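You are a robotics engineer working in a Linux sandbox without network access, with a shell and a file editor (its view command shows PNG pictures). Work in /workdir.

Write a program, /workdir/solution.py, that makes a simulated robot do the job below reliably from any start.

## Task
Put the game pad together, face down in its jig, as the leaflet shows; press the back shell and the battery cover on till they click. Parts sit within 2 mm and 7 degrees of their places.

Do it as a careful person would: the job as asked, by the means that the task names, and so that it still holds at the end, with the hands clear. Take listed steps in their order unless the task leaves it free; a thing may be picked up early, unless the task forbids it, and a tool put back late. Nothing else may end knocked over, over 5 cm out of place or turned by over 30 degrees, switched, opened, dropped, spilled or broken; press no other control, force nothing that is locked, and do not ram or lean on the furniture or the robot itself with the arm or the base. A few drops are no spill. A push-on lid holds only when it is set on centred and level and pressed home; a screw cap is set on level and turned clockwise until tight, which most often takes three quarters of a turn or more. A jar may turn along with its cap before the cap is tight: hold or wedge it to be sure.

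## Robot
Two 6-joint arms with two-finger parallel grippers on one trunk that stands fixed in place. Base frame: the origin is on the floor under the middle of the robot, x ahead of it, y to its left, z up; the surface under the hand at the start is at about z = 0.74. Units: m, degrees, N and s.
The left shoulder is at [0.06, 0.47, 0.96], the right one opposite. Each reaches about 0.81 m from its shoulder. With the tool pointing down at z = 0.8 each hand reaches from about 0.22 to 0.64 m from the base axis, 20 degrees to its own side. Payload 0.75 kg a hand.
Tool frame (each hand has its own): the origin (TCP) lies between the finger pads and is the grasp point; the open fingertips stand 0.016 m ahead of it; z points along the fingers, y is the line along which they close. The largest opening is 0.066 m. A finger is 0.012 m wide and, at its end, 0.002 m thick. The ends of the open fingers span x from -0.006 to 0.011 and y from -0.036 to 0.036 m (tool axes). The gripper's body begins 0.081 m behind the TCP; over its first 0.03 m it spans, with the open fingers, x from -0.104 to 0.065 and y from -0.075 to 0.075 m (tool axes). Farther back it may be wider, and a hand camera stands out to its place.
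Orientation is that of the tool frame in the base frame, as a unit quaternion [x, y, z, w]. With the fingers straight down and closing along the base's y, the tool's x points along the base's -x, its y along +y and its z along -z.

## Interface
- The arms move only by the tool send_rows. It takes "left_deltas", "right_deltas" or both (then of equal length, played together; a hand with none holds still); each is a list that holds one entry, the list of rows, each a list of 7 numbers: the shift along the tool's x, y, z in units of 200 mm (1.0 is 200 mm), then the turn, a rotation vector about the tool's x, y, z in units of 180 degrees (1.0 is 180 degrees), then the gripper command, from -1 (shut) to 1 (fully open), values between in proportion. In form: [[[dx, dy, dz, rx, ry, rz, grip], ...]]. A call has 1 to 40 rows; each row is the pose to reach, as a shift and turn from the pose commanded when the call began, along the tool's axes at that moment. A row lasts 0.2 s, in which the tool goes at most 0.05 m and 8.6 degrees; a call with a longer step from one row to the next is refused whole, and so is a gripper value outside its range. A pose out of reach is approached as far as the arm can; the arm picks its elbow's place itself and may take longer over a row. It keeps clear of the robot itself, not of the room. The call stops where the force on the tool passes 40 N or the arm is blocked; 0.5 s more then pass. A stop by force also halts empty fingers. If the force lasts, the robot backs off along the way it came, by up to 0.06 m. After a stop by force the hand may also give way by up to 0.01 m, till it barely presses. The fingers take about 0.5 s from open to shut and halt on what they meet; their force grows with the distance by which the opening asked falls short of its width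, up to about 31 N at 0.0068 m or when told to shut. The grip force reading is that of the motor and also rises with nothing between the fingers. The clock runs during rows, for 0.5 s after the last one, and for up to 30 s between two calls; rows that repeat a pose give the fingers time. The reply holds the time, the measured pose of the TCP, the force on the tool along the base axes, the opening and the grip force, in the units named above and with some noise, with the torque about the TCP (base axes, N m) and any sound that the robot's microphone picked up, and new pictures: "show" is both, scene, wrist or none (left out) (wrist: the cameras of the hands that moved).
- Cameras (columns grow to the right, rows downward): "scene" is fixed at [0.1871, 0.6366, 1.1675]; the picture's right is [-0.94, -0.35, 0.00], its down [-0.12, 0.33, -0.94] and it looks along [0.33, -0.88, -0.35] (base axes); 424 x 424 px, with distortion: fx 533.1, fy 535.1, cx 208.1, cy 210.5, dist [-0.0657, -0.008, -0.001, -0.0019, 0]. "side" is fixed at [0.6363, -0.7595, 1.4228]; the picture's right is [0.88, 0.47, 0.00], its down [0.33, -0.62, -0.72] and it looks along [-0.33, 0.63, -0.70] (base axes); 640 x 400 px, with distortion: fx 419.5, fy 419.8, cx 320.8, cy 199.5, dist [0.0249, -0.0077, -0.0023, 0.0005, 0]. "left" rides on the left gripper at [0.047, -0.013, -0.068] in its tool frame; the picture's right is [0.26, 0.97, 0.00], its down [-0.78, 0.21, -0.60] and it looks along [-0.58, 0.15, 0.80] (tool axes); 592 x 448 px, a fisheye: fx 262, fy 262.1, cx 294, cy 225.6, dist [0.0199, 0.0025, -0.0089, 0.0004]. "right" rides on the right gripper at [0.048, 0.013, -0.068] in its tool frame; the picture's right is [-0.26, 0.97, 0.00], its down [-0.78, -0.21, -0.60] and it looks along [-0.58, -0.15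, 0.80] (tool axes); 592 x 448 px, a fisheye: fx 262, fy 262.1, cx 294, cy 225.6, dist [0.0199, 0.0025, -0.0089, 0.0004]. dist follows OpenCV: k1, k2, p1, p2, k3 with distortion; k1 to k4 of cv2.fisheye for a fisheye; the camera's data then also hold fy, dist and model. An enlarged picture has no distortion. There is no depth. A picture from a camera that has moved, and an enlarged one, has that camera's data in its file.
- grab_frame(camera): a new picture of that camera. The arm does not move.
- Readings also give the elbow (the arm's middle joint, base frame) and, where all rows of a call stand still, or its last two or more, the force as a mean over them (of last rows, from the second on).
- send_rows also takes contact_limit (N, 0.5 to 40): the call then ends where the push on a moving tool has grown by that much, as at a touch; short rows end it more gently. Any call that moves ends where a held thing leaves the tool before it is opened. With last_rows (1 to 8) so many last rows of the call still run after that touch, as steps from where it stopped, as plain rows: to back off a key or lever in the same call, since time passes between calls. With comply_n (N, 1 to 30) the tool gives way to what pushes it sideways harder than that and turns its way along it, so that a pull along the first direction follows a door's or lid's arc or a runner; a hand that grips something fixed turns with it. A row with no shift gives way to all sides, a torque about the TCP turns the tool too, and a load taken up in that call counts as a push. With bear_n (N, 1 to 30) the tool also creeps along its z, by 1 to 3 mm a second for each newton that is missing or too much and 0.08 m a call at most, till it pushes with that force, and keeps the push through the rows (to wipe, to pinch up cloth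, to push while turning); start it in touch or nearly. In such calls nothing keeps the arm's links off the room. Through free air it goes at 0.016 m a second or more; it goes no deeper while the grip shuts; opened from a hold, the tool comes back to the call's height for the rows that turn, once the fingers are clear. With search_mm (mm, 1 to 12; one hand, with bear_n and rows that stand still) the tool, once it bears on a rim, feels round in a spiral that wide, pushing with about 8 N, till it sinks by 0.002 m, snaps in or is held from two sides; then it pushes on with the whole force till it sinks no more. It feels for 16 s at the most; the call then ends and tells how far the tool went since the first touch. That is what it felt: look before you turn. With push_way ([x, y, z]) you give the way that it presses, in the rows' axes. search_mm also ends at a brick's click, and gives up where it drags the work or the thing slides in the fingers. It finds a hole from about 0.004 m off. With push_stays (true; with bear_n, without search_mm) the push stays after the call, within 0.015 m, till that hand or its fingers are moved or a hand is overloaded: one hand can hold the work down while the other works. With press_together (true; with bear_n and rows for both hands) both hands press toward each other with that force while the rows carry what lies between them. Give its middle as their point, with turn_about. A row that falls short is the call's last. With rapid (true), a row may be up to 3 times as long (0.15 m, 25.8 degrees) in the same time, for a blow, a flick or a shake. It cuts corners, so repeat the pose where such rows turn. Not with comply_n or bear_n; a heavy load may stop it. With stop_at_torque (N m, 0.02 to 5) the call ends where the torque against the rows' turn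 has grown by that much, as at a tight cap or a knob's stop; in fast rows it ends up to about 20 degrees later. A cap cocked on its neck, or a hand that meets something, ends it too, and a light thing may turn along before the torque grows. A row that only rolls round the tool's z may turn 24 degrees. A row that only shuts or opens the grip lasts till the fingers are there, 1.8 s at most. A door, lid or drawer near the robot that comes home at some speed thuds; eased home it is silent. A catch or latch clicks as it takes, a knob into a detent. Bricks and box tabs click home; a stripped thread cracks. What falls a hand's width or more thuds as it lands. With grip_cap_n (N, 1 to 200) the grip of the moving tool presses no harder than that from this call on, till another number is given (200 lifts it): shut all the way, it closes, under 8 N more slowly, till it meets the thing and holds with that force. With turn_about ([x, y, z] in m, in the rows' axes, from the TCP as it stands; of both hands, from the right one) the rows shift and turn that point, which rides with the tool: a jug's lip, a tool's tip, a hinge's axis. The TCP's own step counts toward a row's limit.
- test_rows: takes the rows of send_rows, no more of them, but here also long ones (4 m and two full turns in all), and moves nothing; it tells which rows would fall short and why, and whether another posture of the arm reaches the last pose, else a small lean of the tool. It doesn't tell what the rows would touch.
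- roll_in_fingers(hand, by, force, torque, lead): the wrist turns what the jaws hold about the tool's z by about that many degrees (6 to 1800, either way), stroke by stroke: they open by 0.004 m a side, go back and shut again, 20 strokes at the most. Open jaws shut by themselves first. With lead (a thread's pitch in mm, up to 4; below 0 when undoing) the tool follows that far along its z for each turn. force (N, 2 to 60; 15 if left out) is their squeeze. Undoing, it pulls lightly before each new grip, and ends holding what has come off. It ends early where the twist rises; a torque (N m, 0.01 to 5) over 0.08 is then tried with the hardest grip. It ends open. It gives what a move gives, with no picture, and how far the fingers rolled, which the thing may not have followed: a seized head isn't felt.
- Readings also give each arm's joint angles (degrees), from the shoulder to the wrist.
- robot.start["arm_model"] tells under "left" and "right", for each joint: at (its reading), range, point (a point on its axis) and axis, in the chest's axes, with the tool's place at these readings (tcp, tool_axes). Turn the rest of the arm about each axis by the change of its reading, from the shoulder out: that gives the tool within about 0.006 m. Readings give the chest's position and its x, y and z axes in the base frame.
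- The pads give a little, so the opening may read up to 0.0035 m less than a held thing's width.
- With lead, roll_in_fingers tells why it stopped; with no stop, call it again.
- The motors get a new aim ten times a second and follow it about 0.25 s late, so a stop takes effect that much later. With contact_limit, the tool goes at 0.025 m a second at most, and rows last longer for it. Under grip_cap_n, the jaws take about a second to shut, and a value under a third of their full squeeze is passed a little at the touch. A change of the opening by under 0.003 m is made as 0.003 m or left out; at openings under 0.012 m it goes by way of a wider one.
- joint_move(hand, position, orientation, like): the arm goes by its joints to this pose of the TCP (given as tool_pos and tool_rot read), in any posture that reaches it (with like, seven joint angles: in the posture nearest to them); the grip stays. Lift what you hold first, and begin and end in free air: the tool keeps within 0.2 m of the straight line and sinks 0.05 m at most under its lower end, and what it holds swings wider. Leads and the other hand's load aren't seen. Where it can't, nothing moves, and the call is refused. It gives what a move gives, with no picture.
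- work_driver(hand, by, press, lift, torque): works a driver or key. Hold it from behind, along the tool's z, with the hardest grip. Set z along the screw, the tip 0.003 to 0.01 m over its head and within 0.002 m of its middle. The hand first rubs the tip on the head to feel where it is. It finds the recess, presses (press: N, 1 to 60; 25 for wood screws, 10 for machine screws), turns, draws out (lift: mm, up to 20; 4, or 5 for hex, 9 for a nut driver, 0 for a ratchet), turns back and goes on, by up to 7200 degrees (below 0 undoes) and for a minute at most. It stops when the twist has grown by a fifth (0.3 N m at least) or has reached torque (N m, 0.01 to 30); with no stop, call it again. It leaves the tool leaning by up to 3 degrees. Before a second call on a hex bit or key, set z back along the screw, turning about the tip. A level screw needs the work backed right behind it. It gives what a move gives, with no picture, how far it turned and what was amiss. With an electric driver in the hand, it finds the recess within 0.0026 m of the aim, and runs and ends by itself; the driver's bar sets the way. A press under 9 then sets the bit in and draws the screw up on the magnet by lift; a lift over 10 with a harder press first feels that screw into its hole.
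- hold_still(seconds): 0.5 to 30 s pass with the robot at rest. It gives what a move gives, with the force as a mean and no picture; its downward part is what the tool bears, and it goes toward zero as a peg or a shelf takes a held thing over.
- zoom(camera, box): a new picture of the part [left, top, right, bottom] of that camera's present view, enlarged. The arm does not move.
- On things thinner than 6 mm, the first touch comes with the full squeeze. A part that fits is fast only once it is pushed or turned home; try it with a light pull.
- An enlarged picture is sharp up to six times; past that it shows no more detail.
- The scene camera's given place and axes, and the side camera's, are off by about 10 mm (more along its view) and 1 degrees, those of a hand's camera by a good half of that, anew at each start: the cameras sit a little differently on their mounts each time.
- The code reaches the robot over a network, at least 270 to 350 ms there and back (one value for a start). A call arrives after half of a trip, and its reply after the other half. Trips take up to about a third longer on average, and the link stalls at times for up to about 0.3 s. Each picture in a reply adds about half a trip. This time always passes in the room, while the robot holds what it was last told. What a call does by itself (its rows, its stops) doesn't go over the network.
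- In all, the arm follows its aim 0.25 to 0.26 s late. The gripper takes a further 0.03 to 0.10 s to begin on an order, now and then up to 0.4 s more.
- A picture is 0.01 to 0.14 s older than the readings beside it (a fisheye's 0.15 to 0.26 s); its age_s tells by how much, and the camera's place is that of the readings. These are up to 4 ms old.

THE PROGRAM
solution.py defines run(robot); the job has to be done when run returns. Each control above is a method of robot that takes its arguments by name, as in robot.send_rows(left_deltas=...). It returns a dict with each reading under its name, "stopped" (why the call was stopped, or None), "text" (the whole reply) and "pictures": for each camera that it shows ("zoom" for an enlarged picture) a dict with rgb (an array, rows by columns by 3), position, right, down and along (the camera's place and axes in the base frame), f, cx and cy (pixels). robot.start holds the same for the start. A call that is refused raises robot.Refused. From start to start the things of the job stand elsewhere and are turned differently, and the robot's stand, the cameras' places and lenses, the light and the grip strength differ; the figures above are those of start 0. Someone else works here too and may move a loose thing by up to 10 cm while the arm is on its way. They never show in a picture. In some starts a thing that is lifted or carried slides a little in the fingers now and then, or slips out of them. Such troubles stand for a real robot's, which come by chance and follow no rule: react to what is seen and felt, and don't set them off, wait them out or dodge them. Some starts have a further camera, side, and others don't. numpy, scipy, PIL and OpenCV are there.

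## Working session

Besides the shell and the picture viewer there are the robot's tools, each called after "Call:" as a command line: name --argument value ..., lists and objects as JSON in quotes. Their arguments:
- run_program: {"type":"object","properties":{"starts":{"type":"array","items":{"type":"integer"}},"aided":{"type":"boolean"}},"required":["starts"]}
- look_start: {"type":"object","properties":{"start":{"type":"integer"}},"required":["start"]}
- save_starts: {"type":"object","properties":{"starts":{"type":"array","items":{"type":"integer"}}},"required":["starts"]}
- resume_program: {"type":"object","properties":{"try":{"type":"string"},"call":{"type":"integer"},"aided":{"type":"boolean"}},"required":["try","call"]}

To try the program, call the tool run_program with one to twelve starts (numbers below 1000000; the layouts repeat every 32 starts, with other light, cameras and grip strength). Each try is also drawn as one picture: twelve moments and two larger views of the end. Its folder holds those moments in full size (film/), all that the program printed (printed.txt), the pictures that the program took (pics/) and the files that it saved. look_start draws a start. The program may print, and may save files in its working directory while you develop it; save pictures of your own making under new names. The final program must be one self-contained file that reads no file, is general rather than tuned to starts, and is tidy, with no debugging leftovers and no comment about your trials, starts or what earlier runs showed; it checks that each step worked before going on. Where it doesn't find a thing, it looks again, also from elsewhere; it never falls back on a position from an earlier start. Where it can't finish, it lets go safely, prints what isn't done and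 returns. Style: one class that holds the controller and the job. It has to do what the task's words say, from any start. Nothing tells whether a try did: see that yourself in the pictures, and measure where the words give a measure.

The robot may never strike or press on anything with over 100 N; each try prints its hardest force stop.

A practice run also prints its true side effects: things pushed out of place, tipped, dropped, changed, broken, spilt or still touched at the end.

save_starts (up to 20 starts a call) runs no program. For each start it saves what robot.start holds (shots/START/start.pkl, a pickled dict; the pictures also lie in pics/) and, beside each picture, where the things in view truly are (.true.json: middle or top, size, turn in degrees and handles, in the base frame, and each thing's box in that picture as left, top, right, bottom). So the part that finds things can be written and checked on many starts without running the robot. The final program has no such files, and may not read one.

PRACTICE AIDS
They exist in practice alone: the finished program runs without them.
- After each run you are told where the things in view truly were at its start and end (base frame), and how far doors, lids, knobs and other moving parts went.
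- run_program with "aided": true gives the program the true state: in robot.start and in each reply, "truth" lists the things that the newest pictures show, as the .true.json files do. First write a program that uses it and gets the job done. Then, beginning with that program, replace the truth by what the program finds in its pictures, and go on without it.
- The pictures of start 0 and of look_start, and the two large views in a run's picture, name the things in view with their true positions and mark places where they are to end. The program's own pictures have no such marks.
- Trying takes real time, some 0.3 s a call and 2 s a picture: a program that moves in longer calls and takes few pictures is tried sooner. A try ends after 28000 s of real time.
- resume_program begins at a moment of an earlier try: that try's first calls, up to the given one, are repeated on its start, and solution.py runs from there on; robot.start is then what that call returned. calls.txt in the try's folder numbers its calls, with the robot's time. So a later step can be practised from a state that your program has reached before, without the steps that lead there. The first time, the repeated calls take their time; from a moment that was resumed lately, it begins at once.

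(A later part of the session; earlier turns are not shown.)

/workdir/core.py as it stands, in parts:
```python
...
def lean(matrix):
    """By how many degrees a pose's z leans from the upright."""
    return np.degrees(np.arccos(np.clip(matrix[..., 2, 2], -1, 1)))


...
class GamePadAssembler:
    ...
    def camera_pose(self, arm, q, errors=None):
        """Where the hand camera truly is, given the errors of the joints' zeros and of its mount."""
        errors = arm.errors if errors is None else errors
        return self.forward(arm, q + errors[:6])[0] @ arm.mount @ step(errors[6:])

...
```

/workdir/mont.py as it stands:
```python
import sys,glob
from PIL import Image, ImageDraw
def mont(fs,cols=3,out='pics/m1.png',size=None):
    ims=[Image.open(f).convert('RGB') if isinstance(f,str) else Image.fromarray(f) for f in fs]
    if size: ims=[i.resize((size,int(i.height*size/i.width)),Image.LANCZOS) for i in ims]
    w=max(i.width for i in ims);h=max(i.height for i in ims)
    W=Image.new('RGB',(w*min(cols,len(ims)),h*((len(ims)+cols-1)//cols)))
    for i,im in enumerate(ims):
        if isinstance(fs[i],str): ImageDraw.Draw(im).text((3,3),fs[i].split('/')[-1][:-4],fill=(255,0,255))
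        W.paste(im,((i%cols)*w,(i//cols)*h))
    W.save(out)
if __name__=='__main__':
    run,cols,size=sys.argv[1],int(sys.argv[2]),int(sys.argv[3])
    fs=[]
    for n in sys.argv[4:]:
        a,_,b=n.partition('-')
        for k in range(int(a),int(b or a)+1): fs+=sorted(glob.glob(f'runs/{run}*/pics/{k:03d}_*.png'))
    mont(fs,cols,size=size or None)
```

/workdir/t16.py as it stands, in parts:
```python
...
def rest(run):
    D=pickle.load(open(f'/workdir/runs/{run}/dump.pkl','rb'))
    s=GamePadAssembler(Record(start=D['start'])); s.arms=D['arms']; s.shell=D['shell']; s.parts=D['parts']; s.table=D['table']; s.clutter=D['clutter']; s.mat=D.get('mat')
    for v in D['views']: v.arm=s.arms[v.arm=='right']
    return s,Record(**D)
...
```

```bash
cd /workdir && sed -n 1170,1540p core.py
```

```text
        result = self.sight(view, base, base.pose, spread(0.7, 0.7, 0.7, 0.2, 0.25))
        return result.pose if result.match > 0.6 else base.pose

    def sight_held(self, arm, part, margin=5):
        """Look how the part sits in the hand. Returns the picture, or None if the part is not seen there."""
        part.pose = self.hand_pose(arm) @ arm.held
        if not max(arm.width - 9, 6) < arm.opening < arm.width + 3:
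            return None
        view = self.close_up(arm, part, margin)
        hand, best = self.hand_pose(arm), None
        for shift, pivot in [(0, 0), (3, 0), (0, 15), (0, -15), (6, 0), (0, 30), (0, -30)]:
            held = step((0, 0, shift, 0, np.radians(pivot), 0)) @ arm.held
            result = self.sight(view, part, hand @ held, carry_spread(spread(1.5, 0.5, 1.5, 2, 2, pitch=4), held))
            if best is None or result.match > best.match + 0.08 and result.support > best.support + 8:
                best = result
            if best.match > 0.88:
                break
        if best.match > FAIR_MATCH:
            part.pose, arm.held = best.pose, inv(hand) @ best.pose
            return view

    # ------------------------------------------------------------------------ finding a part

    def easiest_hand(self, point, tilt, arms):
        """The arm and hand pose that reach a point most easily, with about that tilt."""
        options = [(arm, downward(point, heading, leaning), ((leaning - tilt) / 15) ** 2 + (arm is not self.busy))
                   for arm in arms for heading in range(-90, 91, 15) for leaning in range(0, 45, 5)]
        return min(options, key=lambda option: self.strain(*option[:2]) + option[2])[:2]

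    def resting_place(self, ground, shape, place):
        """The pose in which a shape would lie on the ground under a level place: on the lowest plane that clears it."""
        points = apply(place, np.mgrid[-0.5:0.5:15j, -0.5:0.5:9j, 0:1].reshape(3, -1).T * shape.size)
        offsets = np.c_[points[:, :2] - place[:2, 3], np.ones(len(points))]
        rise_x, rise_y, height = linprog((0, 0, 1), -offsets, -self.map_value(ground, points), bounds=(None, None)).x
        slope = rotation(np.arctan([rise_y, -rise_x, 0]).clip(-0.5, 0.5))
        return pose((*place[:2, 3], self.table + height), slope @ place[:3, :3])

    def search_pose(self, view, part):
        """Fit a part that may have fallen and may lie in any way near its supposed place."""
        shape, points, ground = part.shape, surface(part.shape, part.pose), self.ground_map(part)
        middle = flat(*(points.min(0) + points.max(0))[:2] / 2, 0, np.degrees(np.arctan2(*part.pose[1::-1, 0])))
        uneven = ground[self.footprint(apply(part.pose, self.corners(shape, 8)))].max() > 2
        doubt, results = spread(4, 4, 4, 10, 12) if uneven else spread(4, 4, 1, 1.5, 12), []
        ring = DIAMOND * (0.25 + shape.size[1] / 45)
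        farther = [*ring @ [(1, 1), (-1, 1)], *2 * ring] if part.colour == self.shell.colour else []
        for shift in [(0, 0), *ring, *farther]:
            place = self.resting_place(ground, shape, middle @ flat(*shift))
            results += [self.sight(view, part, place @ flat(yaw=yaw) @ posture, carry_spread(doubt, posture))
                        for posture in postures(shape)[:3 if part.kind in TOPPLING else 1]
                        for yaw in range(0, 360, 30 if shape.size[0] < 20 and 45 < lean(posture) < 135 else 90)]
            best = max(results, key=lambda result: (result.good, result.fair, result.support))
            if best.good or not uneven or max(result.tone for result in results) < 0.3:
                break
        return best

    def look_closely(self, arm, hand, part):
        """Fit a part to a picture that is taken from above that hand pose."""
        self.clear_way(arm)
        arm.grip = FULL_OPENING
        lift = self.needed_lift(self.ground_map(part), hand, FULL_OPENING, FULL_OPENING) + 15
        self.travel(arm, flat(z=max(lift, 35 + part.shape.size[0] / 4)) @ hand)
        view = self.close_up(arm, part, 12 + part.shape.size[1] / 3)
        turns = {'rubber': (0, 90), 'board': (0, 180)}.get(part.kind, (0,))
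        result = self.sight(view, part, part.pose, spread(4, 4, 1, 0.4, 45 if part.kind == 'direction key' else 6), turns)
        if not result.good or result.match < 0.95:
            other = self.search_pose(view, part)
            if (other.good, other.fair, other.support) > (result.good, result.fair, 1.1 * result.support + 4):
                result = other
        return result

    def examine(self, part, task, visits):
        """Go to a part that was seen from afar and find its exact pose. Returns whether it is there.

        A doubtful match calls for a look from another side. Each further look asks a little less,
        except where the part lies on a shell of its own colour.
        """
        plan = self.plan(part, task) if lean(part.pose) < TOPPLED and not visits else None
        arm, hand = (plan.arm, part.pose @ plan.grip.hand) if plan else self.easiest_hand(part.pose[:3, 3], 10, self.arms)
        for looks in (visits, visits + 1):
            if not np.isfinite(self.strain(arm, hand, LEEWAY)):
                break
            result = self.look_closely(arm, hand, part)
            taken = any(other.colour == part.colour and norm((other.pose - result.pose)[:3, 3]) < 5
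                        for other in [self.shell, *self.fitted])
            if taken or not result.fair or surface(part.shape, result.pose)[:, 2].min() < self.table - 4:
                break
            part.pose = result.pose
            on_shell = part.colour == self.shell.colour and part.pose[2, 3] > self.table + 25
            if result.match > max(GOOD_MATCH - 0.04 * looks * (not on_shell), FAIR_MATCH + 0.09 * (not part.plausible)):
                return True
            arm, hand = self.easiest_hand(part.pose[:3, 3], 30 if lean(hand) > 160 else 0, self.arms)
        return False

    def candidates(self, kind):
        """Where a part of that kind may lie, the likeliest first. It looks round ever more widely."""
        known = [part for part in self.parts if part.kind == kind]
        yield from known[:1]
        yield from self.unknown_parts([self.look_down(self.busy)], [kind])[:2]
        for shift in VIEW_SHIFTS:
            for arm in sorted(self.arms, key=lambda arm: arm is not self.busy):
                self.clear_way(arm)
                yield from self.unknown_parts(self.overviews(arm, shift), [kind])[:3]
            yield from known[1:]
            known = []

    def locate(self, task):
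        """Find a loose part for the step, and put it first among the known ones."""
        tried = []
        for part in self.candidates(task.kind):
            self.forget(part)
            visits = sum(norm(part.pose[:2, 3] - place) < 10 for place in tried)
            tried.append(part.pose[:2, 3])
            with suppress(Unreachable):
                if visits < 3 and self.examine(part, task, visits):
                    self.parts = [part] + [other for other in self.parts if not self.overlap(part, other)]
                    return part
        raise RuntimeError(f'no {task.kind} is to be found')

    def forget(self, part):
        self.parts = [other for other in self.parts if other is not part]

    def look_down(self, arm):
        """Rise from where the hand is and take a wide picture."""
        arm.grip = FULL_OPENING
        self.travel(arm, self.easiest_hand((*self.hand_pose(arm)[:2, 3], self.table + 130), 5, [arm])[1], 130)
        return self.photograph(arm)

    # ------------------------------------------------------------------------ handling

    def clear_way(self, arm):
        self.busy = arm
        for other in self.arms:
            if other is not arm and other.side * self.hand_pose(other)[1, 3] < 300:
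                self.park(other)

    def align(self, arm, goal, points, across, upright):
        """Nudge the hand until the points that ride with it are where the goal pose has them."""
        carried = apply(inv(goal), points)
        for attempt in range(8):
            errors = apply(self.hand_pose(arm), carried) - points
            slack = 1 + attempt / 7
            if abs(errors[:, 2].mean()) > upright * slack:
                self.creep(arm, goal, points.mean(0), [SHOULDER, *WRIST])
            elif norm(errors[:, :2], axis=1).max() > across * slack:
                self.creep(arm, goal, points.mean(0), WRIST)
            else:
                break

    def pick_up(self, part, plan):
        """Grip the part and lift it. Returns whether it is in the hand."""
        arm, grip = plan.arm, plan.grip
        self.clear_way(arm)
        arm.grip = min(grip.width + PICK_GAP, FULL_OPENING)
        goal = part.pose @ grip.hand
        self.travel(arm, flat(z=surface(part.shape, part.pose)[:, 2].max() + 4 - lowest_tip(goal)) @ goal)
        result = self.sight(self.close_up(arm, part, 6), part, part.pose, spread(1.5, 1.5, 1, 0.4, 1.5 + 2 * (part.kind == 'direction key')))
        if not result.fair:
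            return False
        part.pose = result.pose
        goal = part.pose @ grip.hand
        self.move(arm, goal, pace=4)
        self.align(arm, goal, goal[None, :3, 3], 1.0, 0.9)
        if grip.level == 0:
            self.creep(arm, flat(z=-1.5) @ goal, goal[:3, 3] - (0, 0, 1.5), [SHOULDER, *WRIST], touching=True)
        arm.held, arm.width = inv(self.hand_pose(arm)) @ part.pose, grip.width
        arm.held[1, 3] = inv(grip.hand)[1, 3]
        self.set_grip(arm, 0, grip_cap_n=grip.force)
        self.clicked = False
        self.move(arm, flat(z=15) @ self.hand_pose(arm), pace=6)
        return self.sight_held(arm, part) is not None

    def carry(self, arm, part, goal):
        """Take the held part to a hand pose, low over what lies between, so that it would not fall far."""
        here = self.hand_pose(arm)
        hands = np.array([here, *self.line(arm, here, goal, 22)])
        ground = cv2.dilate(self.ground_map(part).clip(6).astype(np.float32), disc(20))
        grid = np.mgrid[-0.5:0.5:7j, -0.5:0.5:3j, 0:1:2j].reshape(3, -1).T * part.shape.size
        lifts = self.needed_lift(ground, hands, arm.width, arm.width, apply(arm.held, grid))
        heights = np.minimum(hands[:, 2, 3] + lifts + 12, self.table + CROSSING)
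        hands[:, 2, 3] = ndimage.uniform_filter1d(ndimage.maximum_filter1d(heights, 3), 3)
        try:
            self.move(arm, *hands, goal)
        except Unreachable:
            self.travel(arm, goal)

    def release(self, arm):
        arm.grip = min(arm.width + RELEASE_GAP, FULL_OPENING)
        self.send(arm, [arm.aim] * 3)
        self.move(arm, flat(z=22) @ self.hand_pose(arm), pace=6)

    def lay_down(self, arm, part, place):
        """Lay the held part on the table, unless it is lost on the way."""
        self.carry(arm, part, flat(z=8) @ place @ inv(arm.held))
        carried = arm.held
        if self.sight_held(arm, part) is None and arm.opening < 6:
            return
        if not np.isfinite(self.strain(arm, place @ inv(arm.held), LEEWAY)):
            place = place @ inv(carried) @ arm.held
            place[2, 3] += self.table - surface(part.shape, place)[:, 2].min()
        goal = place @ inv(arm.held)
        lift = max(0, self.needed_lift(self.height_map(part, 0), goal, arm.width, arm.width))
        self.move(arm, flat(z=lift - 0.5) @ goal, pace=3, touching=True)
        part.pose = place
        self.release(arm)

    def put_back(self, arm, part):
        """Lay down what the hand still holds. If it has lost the part, suppose that to lie below it."""
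        if arm.grip > 0:
            return
        self.send(arm, [arm.aim] * 4)
        if arm.opening > 6:
            places = self.spare_places(part)
            hands = places @ inv(arm.held)
            costs = (self.strain(arm, hands, 12) + self.crowding(part, hands, arm.width, RELEASE_GAP, 20)
                     + norm(places[:, :3, 3] - part.pose[:3, 3], axis=1) / 100)
            self.lay_down(arm, part, places[costs.argmin()])
        if arm.grip == 0:
            part.pose[2, 3] = self.table + np.median(self.ground_map(part)[self.footprint(surface(part.shape, part.pose))])

    def insert(self, arm, part, task):
        """Carry the held part to its seat and probe till it engages. Returns the seat if it has."""
        ends = np.array([(side * 0.4 * part.shape.size[0], 0, 0) for side in (1, -1)])
        seat, drift = None, np.zeros(2)
        for attempt in range(10):
            if seat is None:
                seat = self.best_seat(arm, part, task)
                if seat is None:
                    return None
                self.carry(arm, part, flat(z=task.entry + 7) @ self.base_of(task).pose @ seat @ inv(arm.held))
            view = self.sight_held(arm, part, 20)
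            if view is None:
                return None
            target = self.sight_base(view, task) @ seat
            goal = target @ inv(arm.held)
            lift = max(0, self.needed_lift(self.height_map(part, 0), goal, arm.width, min(arm.width + RELEASE_GAP, FULL_OPENING)))
            if lift > task.entry - 2 or not np.isfinite(self.strain(arm, goal, LEEWAY)):
                seat = None
                continue
            mouth, probe = flat(z=task.entry + 2), flat(z=max(lift, task.entry - 3))
            if norm(difference(self.hand_pose(arm), goal)[3:]) > np.radians(1.5):
                self.move(arm, flat(z=task.entry + 5) @ goal, pace=5)
            self.align(arm, mouth @ goal, apply(mouth @ target, ends), 0.55, 1.0)
            self.creep(arm, probe @ goal, (probe @ target)[:3, 3], [SHOULDER, *WRIST], True, min(2.5 * attempt, 4), drift)
            *aside, height = (self.hand_pose(arm) @ arm.held - target)[:3, 3]
            drift = np.clip(drift + np.multiply(aside, 0.7 if attempt else 1.3), -4, 4)
            if height < task.entry - 1.2:
                if height > lift + 1.5:
                    self.move(arm, flat(z=lift + 0.3) @ goal, pace=2, touching=True)
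                self.sight_held(arm, part)
                if apply(inv(target) @ part.pose, ends)[:, 2].max() < task.entry - 1:
                    return seat
            self.move(arm, flat(z=task.entry + 6) @ goal, pace=5)

    def press(self, spot, force=None):
        """Press down on a spot with shut fingers: with that force, or else lightly. Returns the arm.

        The shoulder is the softest joint, so the force is upright when the aim swings round the shoulder.
        """
        arm, hand = self.easiest_hand(spot, 0, self.arms)
        hand = hand @ flat(-3 * min(1, (180 - lean(hand)) / 10))
        hand = flat(z=spot[2] - lowest_tip(hand)) @ hand
        self.clear_way(arm)
        arm.grip = 0
        self.travel(arm, flat(z=8) @ hand)
        over = flat(z=2.5) @ hand
        self.align(arm, over, over[None, :3, 3], 1.2, 1.2)
        if force:
            outward = (spot - arm.shoulder) / norm(spot - arm.shoulder)
            way = outward * outward[2] - (0, 0, 1)
            self.send(arm, [arm.aim] * 16, bear_n=force, push_way=(way / norm(way) @ arm.aim[:3, :3]).tolist())
            self.take_aim(arm)
        else:
            self.creep(arm, flat(z=-3) @ hand, hand[:3, 3] - (0, 0, 3), [SHOULDER, *WRIST], touching=True)
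        self.move(arm, flat(z=12) @ self.hand_pose(arm), pace=10, touching=True)
        arm.grip = FULL_OPENING
        self.move(arm, flat(z=25) @ hand)
        return arm

    def seating(self, arm, part, task, seat):
        """Look at a part that was let go. Returns its pose relative to the seat, or None if it is not there."""
        view = self.close_up(arm, part, 20)
        target = self.sight_base(view, task) @ seat
        result, other = (self.sight(view, part, guess, spread(0.7, 0.7, 0.8, 2, 1.5)) for guess in (target, part.pose))
        if (other.good, other.support) > (result.good, result.support + 4):
            result = other
        offset = inv(target) @ result.pose
        if result.fair and norm(offset[:2, 3]) < 2.5:
            part.pose = result.pose
            return offset

    def settle(self, arm, part, task, seat):
        """Check that the part that was let go lies in its seat, and press it home. Returns whether it is in."""
        spots = np.array(PRESS_SPOTS[KINDS[part.kind][0]], float)
        for attempt in range(6):
            offset = self.seating(arm, part, task, seat)
            if offset is None or not task.clicks and norm(offset[:2, 3]) > 1.5 and lean(offset) > 6 and attempt:
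                return False
            rises = (apply(offset, spots) - spots)[:, 2]
            latched = self.clicked or not task.clicks
            if latched and rises.max() < 1.3 + 0.3 * attempt and lean(offset) < 5 + 0.7 * attempt:
                return True
            spot = spots[0 if not latched and rises.max() < rises[0] + 1 else rises.argmax()]
            arm = self.press(apply(part.pose, spot), None if latched else min(22 + 3 * attempt, 30))
        return False

    def bring(self, part, task):
        """Take the part one stage toward its seat. Returns the seat if the part was let go in it."""
        plan = self.plan(part, task)
        if plan is None:
            self.forget(part)
            return None
        with suppress(Unreachable, self.robot.Refused):
            if self.pick_up(part, plan):
                if plan.spare is not None:
                    self.lay_down(plan.arm, part, plan.spare)
                elif (seat := self.insert(plan.arm, part, task)) is not None:
                    self.release(plan.arm)
                    return seat
        self.put_back(plan.arm, part)

    def taken_seat(self, part, task):
        """The seat in which the part lies already, or None."""
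        for seat in self.seats(task):
            offset = difference(self.base_of(task).pose @ seat, part.pose)
            if norm(offset[:2]) < 2 and offset[2] < task.entry - 1 and norm(offset[3:]) < np.radians(9):
                return seat

    def install(self, task):
        """Do one step of the leaflet."""
        seat = None
        for _ in range(12):
            with suppress(Unreachable):
                part = self.locate(task)
                seat = self.taken_seat(part, task) if seat is None else None
                if seat is None:
                    seat = self.bring(part, task)
                if seat is not None and self.settle(self.busy, part, task, seat):
                    self.forget(part)
                    part.pose = self.base_of(task).pose @ seat
                    self.fitted.append(part)
                    return
        raise RuntimeError(f'the {task.kind} cannot be brought into its place')

    def withdraw(self, arm):
        """Let go of what the hand still holds, close above the ground, and take the hand clear."""
        with suppress(Unreachable, self.robot.Refused):
            if arm.grip == 0 and arm.opening > 6:
                hand = self.hand_pose(arm)
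                lift = self.needed_lift(self.ground_map(None), hand, arm.width, arm.width)
                self.move(arm, flat(z=min(0, lift + 10)) @ hand, pace=6, touching=True)
                self.release(arm)
        with suppress(Unreachable, self.robot.Refused):
            arm.grip = FULL_OPENING
            self.park(arm)

    def assemble(self):
        """Do the whole job, or as much of it as can be done."""
        try:
            self.prepare()
            for task in STEPS:
                self.install(task)
            print('The game pad is assembled.')
        except (RuntimeError, self.robot.Refused) as trouble:
            print(f'Stopped, as {trouble}. Not fitted:', ', '.join(task.kind for task in STEPS[len(self.fitted):]))
        for arm in self.arms:
            self.withdraw(arm)


def run(robot):
    GamePadAssembler(robot).assemble()
```

```bash
cd /workdir && cat dev.py && echo ---- && cat t39.py && echo ---- && cat smoke.py && echo ---- && cat str.py plain.py sab.py && echo ---- && cat t45.py && cat t16.py
```

```text
import sys,pickle,time,os
sys.path.insert(0,'/workdir')
from core import *
import core
np.set_printoptions(linewidth=200,suppress=True,precision=2)
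def overlay(s,view,shape,placed,obstacles,txt=''):
    im=(255*(view.rgb/255.)**.75).astype(np.uint8).copy()
    P,uv,n,ty=s.visible_edges(view,shape,placed,obstacles)
    for u in uv: cv2.circle(im,tuple((u*16).astype(int).tolist()),12,(255,0,0),-1,cv2.LINE_AA,4)
    cv2.putText(im,txt,(4,585),0,.55,(255,0,255),2)
    return im
class Dev(GamePadAssembler):
    def __init__(s,robot):
        s.out=open('log.txt','w'); s.nfit=0; s.fits=[]; s.t=0; os.makedirs('f',exist_ok=True); s.views=[]; s.npic=0
        super().__init__(robot)
    def log(s,*a): print(f'{s.t:6.1f}',*a,file=s.out,flush=True)
    def read(s,arm,reply): s.t=reply['time_s']; s.reply=reply; super().read(arm,reply)
    def photograph(s,arm,points=None):
        v=super().photograph(arm,points); v.n=s.npic; s.npic+=1
        s.views.append(Record(arm=arm.name,q=v.q,opening=v.opening,lens=v.lens,n=v.n)); return v
    def send(s,arm,aims,**o):
        r=super().send(arm,aims,**o)
        if r['stopped']: s.log('STOP',r['stopped'])
        if 'bear_n' in o: s.log('BEAR',o['bear_n'],r[arm.name+'_ft_force'],r.get(arm.name+'_mean force'),s.hand_pose(arm)[:3,3],'aim',arm.aim[:3,3]-s.forward(arm,arm.q)[0][:3,3])
        snd=[l for l in r['text'].split('\n') if not l.startswith(('left','right','chest','time_s','stops so far')) and l.strip()]
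        if snd: s.log('TEXT',snd)
        return r
    def move(s,arm,*w,**k):
        r=super().move(arm,*w,**k); h=s.hand_pose(arm); d=difference(w[-1],h)
        s.log('  mv',arm.name[0],w[-1][:3,3].round(0),'err',h[:3,3]-w[-1][:3,3],np.degrees(d[3:]),'F',r[arm.name+'_ft_force'],'rch',int(s.reach(arm,h)))
        return r
    def fit(s,view,shape,colour,guess,cov,obstacles=(),turns=(0,)):
        r=super().fit(view,shape,colour,guess,cov,obstacles,turns); d=difference(guess,r.pose)
        name=([k for k,v in SHAPES.items() if v is shape]+['fingers'])[0]
        s.log(f'fit{s.nfit} v{view.n}',name,f'm{r.match:.2f} t{r.tone:.2f}','d',d[:3],np.degrees(d[3:]))
        cv2.imwrite(f'f/{s.nfit:03d}.jpg',overlay(s,view,shape,r.pose,obstacles,f'{s.nfit} {name} m{r.match:.2f} t{r.tone:.2f}')[...,::-1])
        s.fits.append(Record(n=view.n,name=name,colour=colour,guess=guess,cov=cov,obstacles=obstacles,turns=turns,r=r,camera=s.camera_pose(view.arm,view.q))); s.nfit+=1
        return r
    def solve_calibration(s):
        super().solve_calibration()
        res=np.array([difference(s.shell.pose,s.camera_pose(a,q)@x) for a,q,x in s.sightings]); res[:,3:]*=57.3
        s.log('cal',s.shell.pose[:3,3],'rms',np.sqrt((res**2).mean(0)))
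    def dump(s):
        st={k:v for k,v in s.robot.start.items()}
        pickle.dump(dict(start=st,arms=s.arms,views=s.views,fits=s.fits,shell=s.shell,parts=s.parts,table=s.table,clutter=s.clutter,mat=s.mat,extra=getattr(s,'extra',None)),open('dump.pkl','wb'))
def restore(run):
    import glob
    D=pickle.load(open(glob.glob(f'/workdir/runs/{run}*/dump.pkl')[0],'rb'))
    s=GamePadAssembler(Record(start=D['start'])); s.arms=D['arms']; s.shell=D['shell']; s.parts=D['parts']; s.table=D['table']; s.clutter=D['clutter']; s.mat=D.get('mat')
    for v in D['views']: v.arm=s.arms[v.arm=='right']; v.rgb=v.lens['rgb'].astype(np.float32)
    return s,Record(**D)
def fmt(p):
    return f'[{p[0,3]:.1f} {p[1,3]:.1f} {p[2,3]:.1f} y{np.degrees(np.arctan2(p[1,0],p[0,0])):.1f} t{np.degrees(np.arccos(min(1,p[2,2]))):.1f}]'
def _plan(s,part,task):
    t=time.time(); p=GamePadAssembler.plan(s,part,task)
    if p is None: s.log('PLAN none',part.kind,fmt(part.pose)); return p
    h=p.grip.hand
    s.log('PLAN',part.kind,fmt(part.pose),p.arm.name,f'c{p.cost:.1f} w{p.grip.width} l{p.grip.level} tilt{180-lean(h):.0f} off',h[:2,3].round(0),'spare '+fmt(p.spare) if p.spare is not None else ''); return p
Dev.plan=_plan
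def _wrap(name,show):
    def f(s,*a,**k):
        r=getattr(GamePadAssembler,name)(s,*a,**k); s.log(name.upper(),*show(s,r,*a)); return r
    setattr(Dev,name,f)
DEG=np.array([1,1,1,57.3,57.3,57.3])
def _held(s,arm,part,margin=5):
    h0=arm.held; r=GamePadAssembler.sight_held(s,arm,part,margin)
    s.log('HELD',r is not None,round(arm.opening,1),'chg',difference(np.eye(4),arm.held@inv(h0))*DEG,fmt(inv(s.shell.pose)@part.pose)); return r
Dev.sight_held=_held
def _creep(s,arm,goal,point,joints,touching=False,stir=0,drift=(0,0)):
    r=GamePadAssembler.creep(s,arm,goal,point,joints,touching,stir,drift); h=s.hand_pose(arm)
    s.log('PROBE' if touching else '  cr',len(joints),apply(h@inv(goal),point)-point,np.degrees(difference(goal,h)[3:]),f'stir{stir} {np.array(drift)}' if stir else ''); return r
Dev.creep=_creep
_wrap('seating',lambda s,r,*a:(False,) if r is None else (True,difference(np.eye(4),r)*DEG))
_wrap('set_grip',lambda s,r,arm,o:(o,'->',arm.opening,s.reply[arm.name+'_grip_force']))
_wrap('insert',lambda s,r,*a:(r is not None,))
_wrap('best_seat',lambda s,r,*a:(None if r is None else fmt(r),))
_wrap('pick_up',lambda s,r,*a:(r,))
_wrap('examine',lambda s,r,p,*t:(r,fmt(p.pose)))
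_wrap('search_pose',lambda s,r,*a:(r.good,fmt(r.pose),round(r.match,2),round(r.support)))
_wrap('unknown_parts',lambda s,r,*a:[p.kind[:8]+str(p.pose[:3,3].round().astype(int))+f'{p.doubt:.1f}' for p in r if p.doubt<3 or len(a[1])==1])
_wrap('lay_down',lambda s,r,*a:())
_wrap('press',lambda s,r,*a:(r.name,a[1]))
class Calls:
    def __init__(s,robot,n=0): s.r=robot; s.n=n; s.start=robot.start; s.Refused=robot.Refused
    def __getattr__(s,k):
        f=getattr(s.r,k)
        def g(**a): s.n+=1; return f(**a)
        return g
STATE=['arms','table','shell','parts','fitted','sightings','clutter','mat','busy']
def checkpoint(s,i):
    pickle.dump(dict(start=s.robot.start,n=s.robot.n,state={k:getattr(s,k) for k in STATE}),open(f'ck{i}.pkl','wb'))
    s.log('=====',i,STEPS[i].kind if i<len(STEPS) else 'end','call',s.robot.n)
def resumed(robot,run,i):
    import glob
    D=pickle.load(open(glob.glob(f'/workdir/runs/{run}*/ck{i}.pkl')[0],'rb'))
    r=Calls(robot,D['n']); r.start=D['start']; s=Dev(r); s.__dict__.update(D['state']); s.t=robot.start['time_s']
    for p in [s.shell,*s.parts,*s.fitted]: p.shape=SHAPES[KINDS[p.kind][0]]
    return s
def full(robot,run=None,first=0,last=12):
    s=resumed(robot,run,first) if run else Dev(Calls(robot))
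    try:
        if not run:
            s.prepare()
            if LEAF: leaflet(s)
        for i in range(first,last):
            checkpoint(s,i); s.install(STEPS[i])
        checkpoint(s,last)
        print('done',s.t)
    except RuntimeError as e: print('FAILED',e,s.t)
    else:
        for a in s.arms: s.withdraw(a)
    finally: s.dump()

LEAF=False
def leaflet(s):
    arm=s.arms[1]; c=s.shell.pose[:3,3]
    s.travel(arm,downward(c+(30,-20,190),0,45),130)
    P=c+np.array([(x,y,z) for y in (-220,180) for x,z in ((185,0),(300,230))])
    v=s.photograph(arm,P); cv2.imwrite('leaf.jpg',v.lens['rgb'][...,::-1])
    P=c+np.array([(x,y,z) for y in (-220,-20) for x,z in ((185,0),(250,130))])
    v=s.photograph(arm,P); cv2.imwrite('leaf2.jpg',v.lens['rgb'][...,::-1])
    P=c+np.array([(x,y,z) for y in (-20,180) for x,z in ((185,0),(250,130))])
    v=s.photograph(arm,P); cv2.imwrite('leaf3.jpg',v.lens['rgb'][...,::-1])

def sabotage(plan):
    """plan: {step index: (share of the way, tilt change, height)}; drops the part once on its way to the seat."""
    done=set()
    def insert(s,arm,part,task):
        i=len(s.fitted)
        if i in plan and i not in done:
            done.add(i); where,tilt,height=plan[i]
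            h=s.hand_pose(arm); seat=s.best_seat(arm,part,task)
            g=s.base_of(task).pose@seat@inv(arm.held)
            if where is not None: h=g.copy(); h[:2,3]=apply(s.shell.pose,np.array([*where,0.]))[:2]
            h[2,3]=s.table+height
            if tilt is not None:
                az,turn=s.bearings(arm,h); h=downward(h[:3,3],np.degrees(az+turn),tilt)
            s.travel(arm,h); arm.grip=min(66,arm.width+12); s.send(arm,[arm.aim]*4); s.set_grip(arm,0); s.log('TEXT dropped',part.kind)
            part.pose=s.hand_pose(arm)@arm.held; part.pose=flat(*part.pose[:3,3],np.degrees(np.arctan2(*part.pose[1::-1,0])))
            return None
        r=GamePadAssembler.insert(s,arm,part,task); s.log('INSERT',r is not None); return r
    Dev.insert=insert

def slip(plan):
    """plan: {step: (share of the carry, extra opening)}; lets the part go while it is carried to the seat."""
    done=set()
    def insert(s,arm,part,task):
        i=len(s.fitted)
        if i in plan and i not in done:
            share,extra=plan[i]; seat=s.best_seat(arm,part,task)
            if seat is None: return None
            done.add(i)
            goal=flat(z=task.entry+7)@s.base_of(task).pose@seat@inv(arm.held)
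            move=s.move
            def partial(arm,*w,**k):
                s.move=move; n=max(1,int(round((len(w)-3)*share))); move(arm,*w[:n])
                arm.grip=min(66,arm.width+extra); move(arm,*w[n:n+4],pace=10); s.set_grip(arm,0); s.log('TEXT dropped',part.kind,fmt(inv(s.shell.pose)@s.hand_pose(arm)@arm.held))
            s.move=partial; s.carry(arm,part,goal); del s.move
            part.pose=s.hand_pose(arm)@arm.held
            return None
        r=GamePadAssembler.insert(s,arm,part,task); s.log('INSERT',r is not None); return r
    Dev.insert=insert

def force_stretch():
    """first plan of each step: a stretched fetch, at the steepest lean or the longest reach"""
    done=set(); plain=Dev.plan; lay=Dev.lay_down
    def plan(s,part,task):
        i=len(s.fitted)
        if i in done or i in (3,4,5,7) or lean(part.pose)>TOPPLED: return plain(s,part,task)
        G=GamePadAssembler.grips(part,True)
        far=[g for g in G if 595<min(s.reach(a,part.pose@g.hand) for a in s.arms)<600]
        for sub in (far,[g for g in G if lean(g.hand)<131] if i not in (0,2) else []):
            if not sub: continue
            s.grips=lambda *a:sub; p=s.plan_upright(part,task,True); del s.grips
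            if p:
                s.log('PLAN',part.kind,fmt(part.pose),p.arm.name,f'STRETCH c{p.cost:.1f} w{p.grip.width} l{p.grip.level} tilt{180-lean(p.grip.hand):.0f} rch{s.reach(p.arm,part.pose@p.grip.hand):.0f} off',p.grip.hand[:2,3].round(0),'spare '+fmt(p.spare)); return p
        return plain(s,part,task)
    def lay_down(s,*a): done.add(len(s.fitted)); return lay(s,*a)
    Dev.plan=plan; Dev.lay_down=lay_down
----
from ck import *
import sys
rng=np.random.default_rng(0); res=Counter(); bad=[]
runs=['037_start16','037_start17','037_start19','037_start18','037_start20']
for i in (0,1,2,9,10,11):
    for k in range(int(sys.argv[1])):
        r=runs[k%5]; s=load(r,i); task=STEPS[i]; part=[p for p in s.parts if p.kind==task.kind][0]
        free=ndimage.distance_transform_edt(s.mat&(s.height_map(part,0)+s.clutter<1))
        for _ in range(4000):
            p=np.array([rng.uniform(500,690),rng.uniform(-300,300)]); d=min(norm(p-(60,470)),norm(p-(60,-470)))
            P=flat(*p,s.table,rng.uniform(0,360))
            if float(sys.argv[2])<d<float(sys.argv[3]) and p[0]<s.shell.pose[0,3]+135 and s.map_value(free,apply(P,outline(*part.shape.size[:2],1,0))).min()>14: break
        else: continue
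        part.pose=P; pl=s.plan(part,task); res[task.kind,pl is not None]+=1
        if pl is None: bad.append((r,task.kind,fmt(P),round(d)))
print(sorted(res.items())); [print(b) for b in bad[:8]]
----
"""runs the logic against a dummy that replays a checkpoint with canned pictures, to catch crashes"""
from t16 import *
from ck import load
S,D=rest('035_start70')
for i in (0,2,9):
    s=load('035_start70',i); task=STEPS[i]
    f=[f for f in D.fits if f.name==KINDS[task.kind][0]][0]; v=D.views[f.n]; v.rgb=v.lens['rgb'].astype(np.float32)
    s.travel=lambda *a,**k:None; s.photograph=lambda *a:v
    part=[p for p in s.parts if p.kind==task.kind][0]
    print(s.examine(part,task,0),fmt(part.pose)); part.pose=flat(30,0,0)@part.pose; print(s.examine(part,task,1),fmt(part.pose))
----
import sys
sys.path.insert(0,'/workdir')
from dev import *
def run(robot):
    force_stretch()
    full(robot)
import sys
sys.path.insert(0,'/workdir')
from dev import *
def run(robot):
    full(robot)
import sys
sys.path.insert(0,'/workdir')
from dev import *
def run(robot):
    k=int(abs(robot.start['left_tool_pos'][1])*10000+abs(robot.start['right_tool_pos'][0])*10000)
    rng=np.random.default_rng(k+1)
    plan={}
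    for i in rng.choice([0,1,2,3,4,5],3,replace=False).tolist()+rng.choice([6,7,8,10],1).tolist()+[9,11]:
        plan[i]=(rng.choice([rng.uniform(0.2,0.8),rng.uniform(0.8,1.0)]),rng.uniform(2,12))
    print({i:np.round(v,2).tolist() for i,v in sorted(plan.items())})
    slip(plan)
    full(robot)
----
from ck import *
from t16 import rest
import re
rng=np.random.default_rng(0)
for L in (604.5,606):
  for r in ('038_start139','037_start16','037_start17','037_start20','035_start3'):
    s=load(r,0)
    for a in s.arms:
        d=[]
        for k in range(150):
            q=np.radians([a.side*rng.uniform(0,70),rng.uniform(64,70),rng.uniform(32,55),rng.uniform(-50,50),rng.uniform(30,70),rng.uniform(-70,70)]); h=s.camera_pose(a,q)@a.tips
            w=h[:3,3]-216*h[:3,2]-a.shoulder; el=np.arccos(min(1,norm(w)/L))+np.arctan2(w[2],norm(w[:2])); d.append(np.degrees(q[1]+el+a.errors[1]))
        print(L,np.percentile(d,[0,50,100]).round(1),end=' ')
  print()
for r in ('037_start16','037_start48'):
    S,D=rest(r); print(r,max(np.degrees(v.q[1]) for v in D.views).round(1))
out=pickle.load(open('runs/040_start128/keepout.pkl','rb')); B=[];G=[]
for name,P,t in out:
    m=re.search(r'short: row ([\d, ]+)',t); bad=[int(x)-1 for x in m[1].replace(',',' ').split()] if m else []
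    room=np.minimum(P[:,0,3],P[:,0,3]-110*P[:,0,2])+0.3*(P[:,2,3]-740)
    for i,x in enumerate(room): (B if i in bad else G).append((x,P[i,2,3]-740))
B,G=np.array(B),np.array(G)
for z in (8,60): print(z,np.sort(B[abs(B[:,1]-z)<1,0])[::-1][:12].round(),np.percentile(B[abs(B[:,1]-z)<1,0],80))
from dev import *
from mont import mont
import glob
def rest(run):
    D=pickle.load(open(f'/workdir/runs/{run}/dump.pkl','rb'))
    s=GamePadAssembler(Record(start=D['start'])); s.arms=D['arms']; s.shell=D['shell']; s.parts=D['parts']; s.table=D['table']; s.clutter=D['clutter']; s.mat=D.get('mat')
    for v in D['views']: v.arm=s.arms[v.arm=='right']
    return s,Record(**D)
if __name__=='__main__':
    cases=[]
    for r in sorted(glob.glob('runs/034*')):
        r=os.path.basename(r); s,D=rest(r); best={}
        for i,f in enumerate(D.fits):
            if f.name in('button','strip','key') and (f.n not in best or f.r.support>best[f.n][1].r.support) and f.r.tone>0.4: best[f.n]=(i,f)
        for n,(i,f) in best.items():
            L=lean(f.r.pose)
            if L>25 and f.r.match>0.6:
                cases.append((r,i,f,D.views[n],L))

    pickle.dump(cases,open('toppled.pkl','wb'))
    print(len(cases), Counter((c[0][4:],c[2].name,int(round(c[4],-1))) for c in cases))
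```

```bash
cd /workdir && cat ed.py; cat sm.sh; cat lc.sh; ls runs | tail -30; df -h . | tail -1; diff old/core_037.py core.py
```

```text
import sys
def edit(path,*pairs):
    s=open(path).read()
    for a,b in zip(pairs[::2],pairs[1::2]):
        assert s.count(a)==1,(s.count(a),a)
        s=s.replace(a,b)
    open(path,'w').write(s)
def method(path,name,new):
    import re
    s=open(path).read()
    m=re.search(r'(    @staticmethod\n)?    def '+name+r'\(.*?(?=\n\n    (def |@|# --)|\n\n\n|\Z)',s,re.S)
    assert m,name
    s=s[:m.start()]+new.strip('\n')+s[m.end():]
    s=s.replace('\n\n\n\n    ','\n\n    ')
    open(path,'w').write(s.rstrip('\n')+'\n')
for r in runs/$1*; do echo -n "#### $r $(tail -1 $r/printed.txt | cut -c1-100)"; sed -n '/=====/,$p' $r/log.txt | grep -v "stops so far: ., the hardest at .. N'.$" | grep -E "=====|False|TEXT|PRESS|SEARCH_POSE|spare|none|None|SEATING|PROBE" | awk '/=====/{printf " |%s ",substr($4,1,4);r=0;next} /PROBE.*stir/{printf "s";next} /PROBE/{printf "p";next} /heard: snap/{printf "*";next} /PRESS/{printf ($4=="None"?"t":"P");next} /spare/{if(!r)printf "R";r=1;next} /SEATING True/{printf ".";next} {printf " <%s>",substr($0,1,70)}' | tr -s ' '; echo; done
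# lc.sh RUN STEP : recovery log of one step
sed -n "/===== $2 /,/===== $(($2+1)) /p" runs/$1/log.txt | grep -E "TEXT|PLAN|EXAMINE|SEARCH|UNKNOWN|PICK_UP|INSERT|LAY_DOWN|PRESS|SEATING|HELD False" | grep -v "stops so far" | sed -E 's/(orange|cream) b(utton)?//g; s/direction key|directio|start strip|start st|back shell|cover|rubber//g; s/ off \[[^]]*\]//; s/chg \[[^]]*\]//; s/SEARCH_POSE/SP/; s/UNKNOWN_PARTS/UP/; s/EXAMINE/EX/; s/False/F/; s/True/T/; s/([0-9][0-9]|t[0-9]|y-?[0-9]|\[-?[0-9]| -?[1-9])\.[0-9]+/\1/g' | awk '{t=$1;$1=""} {printf "%s;",substr($0,1,95)}' | tr -s ' ' | sed -E 's/( UP;)+/ UP;/g' | cut -c1-${3:-1100}; echo
036_start104
036_start106
036_start107
036_start109
036_start111
036_start96
036_start97
036_start99
037_start16
037_start17
037_start18
037_start19
037_start20
037_start21
037_start48
037_start49
037_start50
037_start51
037_start52
037_start53
038_start130
038_start133
038_start134
038_start135
038_start136
038_start137
038_start139
038_start144
039_start134
040_start128
/dev/vda        252G   20G   62G  25% /
261a262
> LEEWAY = 15.0                                                # by how much an arm may exceed its limits at need
985,987c986,991
<     def grips(kind):
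<         """The ways to hold a part: the hand's pose in the part's frame, and what speaks against each."""
<         force, levels, sides = GRIPS[KINDS[kind][0]]
---
>     def grips(part, stretched):
>         """The ways to hold a part: the hand's pose in the part's frame, and what speaks against each.
> 
>         A stretched arm takes it nearer its end and with the fingers leaning farther.
>         """
>         force, levels, sides = GRIPS[KINDS[part.kind][0]]
991c995,997
<                 for tilt in range(0, 45, 5):
---
>                 if stretched and part.shape.size[0] > 31:
>                     shift -= min((sum(part.shape.size[:2]) - width) / 4, 22 if shift else 14)
>                 for tilt in range(0, 55 if stretched else 45, 5):
1027c1033,1037
<         grips = self.grips(part.kind)
---
>         return self.plan_upright(part, task, stretched=False) or self.plan_upright(part, task, stretched=True)
> 
>     def plan_upright(self, part, task, stretched):
>         """A plan for a part that lies the right way up. A stretched arm only fetches it nearer."""
>         grips = self.grips(part, stretched)
1034c1044
<         picking = np.array([pick_costs + self.strain(arm, picks) for arm in self.arms])
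---
>         picking = np.array([pick_costs + self.strain(arm, picks, LEEWAY * stretched) for arm in self.arms])
1036c1046
<         direct = picking + putting
---
>         direct = np.where(stretched, np.inf, picking + putting)
1239c1249
<             if not np.isfinite(self.strain(arm, hand)):
---
>             if not np.isfinite(self.strain(arm, hand, LEEWAY)):
1356c1366
<         if not np.isfinite(self.strain(arm, place @ inv(arm.held), 15)):
---
>         if not np.isfinite(self.strain(arm, place @ inv(arm.held), LEEWAY)):
1395c1405
<             if lift > task.entry - 2 or not np.isfinite(self.strain(arm, goal, 15)):
---
>             if lift > task.entry - 2 or not np.isfinite(self.strain(arm, goal, LEEWAY)):
```

```bash
cd /workdir && cat > t46.py <<'E'
from t16 import *
import glob
R=[]
for r in sorted(glob.glob('runs/037*'))+sorted(glob.glob('runs/035*')):
    r=os.path.basename(r)
    try: s,D=rest(r)
    except Exception as e: print(r,e); continue
    for v in D.views:
        h=s.camera_pose(v.arm,v.q)@v.arm.tips
        R.append((h[0,3]-max(0,110*h[0,2])+0.3*(h[2,3]-740),h[2,3]-740,h[0,3],h[1,3]*v.arm.side,180-lean(h),np.degrees(v.q[1])))
R=np.array(R); print(len(R)); print(R[np.argsort(R[:,0])][:25].round())
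print(np.sort(R[:,5])[::-1][:10])
E
python t46.py; grep -l "out of reach" runs/03[578]*/*.txt | head; sed -n 1,5p runs/037_start16/calls.txt; cat runs/039_start134/printed.txt | head -30
```

```text
2765
[[ 252.   18.  292.  107.   25.   29.]
 [ 255.   23.  293.  108.   25.   28.]
 [ 267.   19.  298.   88.   20.   30.]
 [ 269.   24.  299.   88.   20.   30.]
 [ 279.   54.  299.   89.   20.   26.]
 [ 283.   16.  297.   89.   10.   32.]
 [ 284.   20.  303.  255.   15.   19.]
 [ 284.   18.  304.  254.   15.   19.]
 [ 287.   24.  299.   87.   10.   32.]
 [ 288.   13.  290.   40.   10.   37.]
 [ 290.   12.  288.   39.   10.   37.]
 [ 290.   19.  292.  117.   15.   26.]
 [ 290.   17.  295.  159.   10.   24.]
 [ 291.   18.  354.   15.   40.   42.]
 [ 291.    8.  307.  -76.   20.   50.]
 [ 291.  139.  319.  -99.   40.   51.]
 [ 291.  130.  310.  104.   34.   12.]
 [ 292.   26.  291.  116.   16.   25.]
 [ 293.   17.  297.   90.   10.   31.]
 [ 293.   25.  296.  155.   11.   23.]
 [ 294.   17.  289.  -44.   20.   44.]
 [ 294.   26.  355.   15.   40.   41.]
 [ 294.   55.  303.  254.   15.   13.]
 [ 294.  124.  325. -103.   39.   52.]
 [ 294.   18.  306.   -2.   19.   39.]]
[66.77 66.38 66.22 65.78 65.6  65.47 65.41 65.37 64.89 64.78]
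1 0.9 s joint_move
2 5.3 s send_rows
3 6.3 s joint_move
4 9.6 s send_rows
5 13.8 s send_rows
time_s: 897.8
left_tool_pos: [0.3092, -0.0883, 0.7809]
left_tool_rot: [0.157, 0.871, -0.03, 0.465]
left_ft_force: [-3.5, 13.9, 5.4]
left_ft_torque: [0.12, -0.13, 0.3]
left_opening: 0.0451
left_grip_force: 15.1
left_joint angles: [80.2, 57.4, 0.0, 68.9, -70.9, 53.1, 105.8]
left_elbow: [0.108, 0.189, 1.071]
left hand out of reach, approached as far as the arm can: row 37 (row 37: the arm would meet the robot's body; short by 0.012 m and 0.0 degrees)
right_tool_pos: [0.316, -0.3221, 0.9491]
right_tool_rot: [-0.02, 1.0, 0.012, 0.012]
right_ft_force: [0.4, 0.1, -0.7]
right_ft_torque: [0.02, 0.03, 0.03]
right_opening: 0.0168
right_grip_force: 0.0
right_joint angles: [29.6, -8.8, 0.0, 121.8, 0.7, 65.2, 27.0]
right_elbow: [0.0709, -0.4641, 1.2661]
left joints allow a turn about the tool's z of: [80.0, -70.0]
chest position: [-0.0001, -0.0002, 0.9599]
chest axes: [[1.0, 0.0, 0.0], [0.0, 1.0, 0.0], [0.0, 0.0, 1.0]]
dict_keys(['stopped', 'text', 'left hand would fall short', 'pictures'])
left hand would fall short: row 9, 10, 11 (row 9: the arm would meet the robot's body; short by 0.01 m and 0.0 degrees; no clear posture reaches the last pose from here; it does with the tool turned by [-9.0, 2.0, -11.0] degrees about the base axes)
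```

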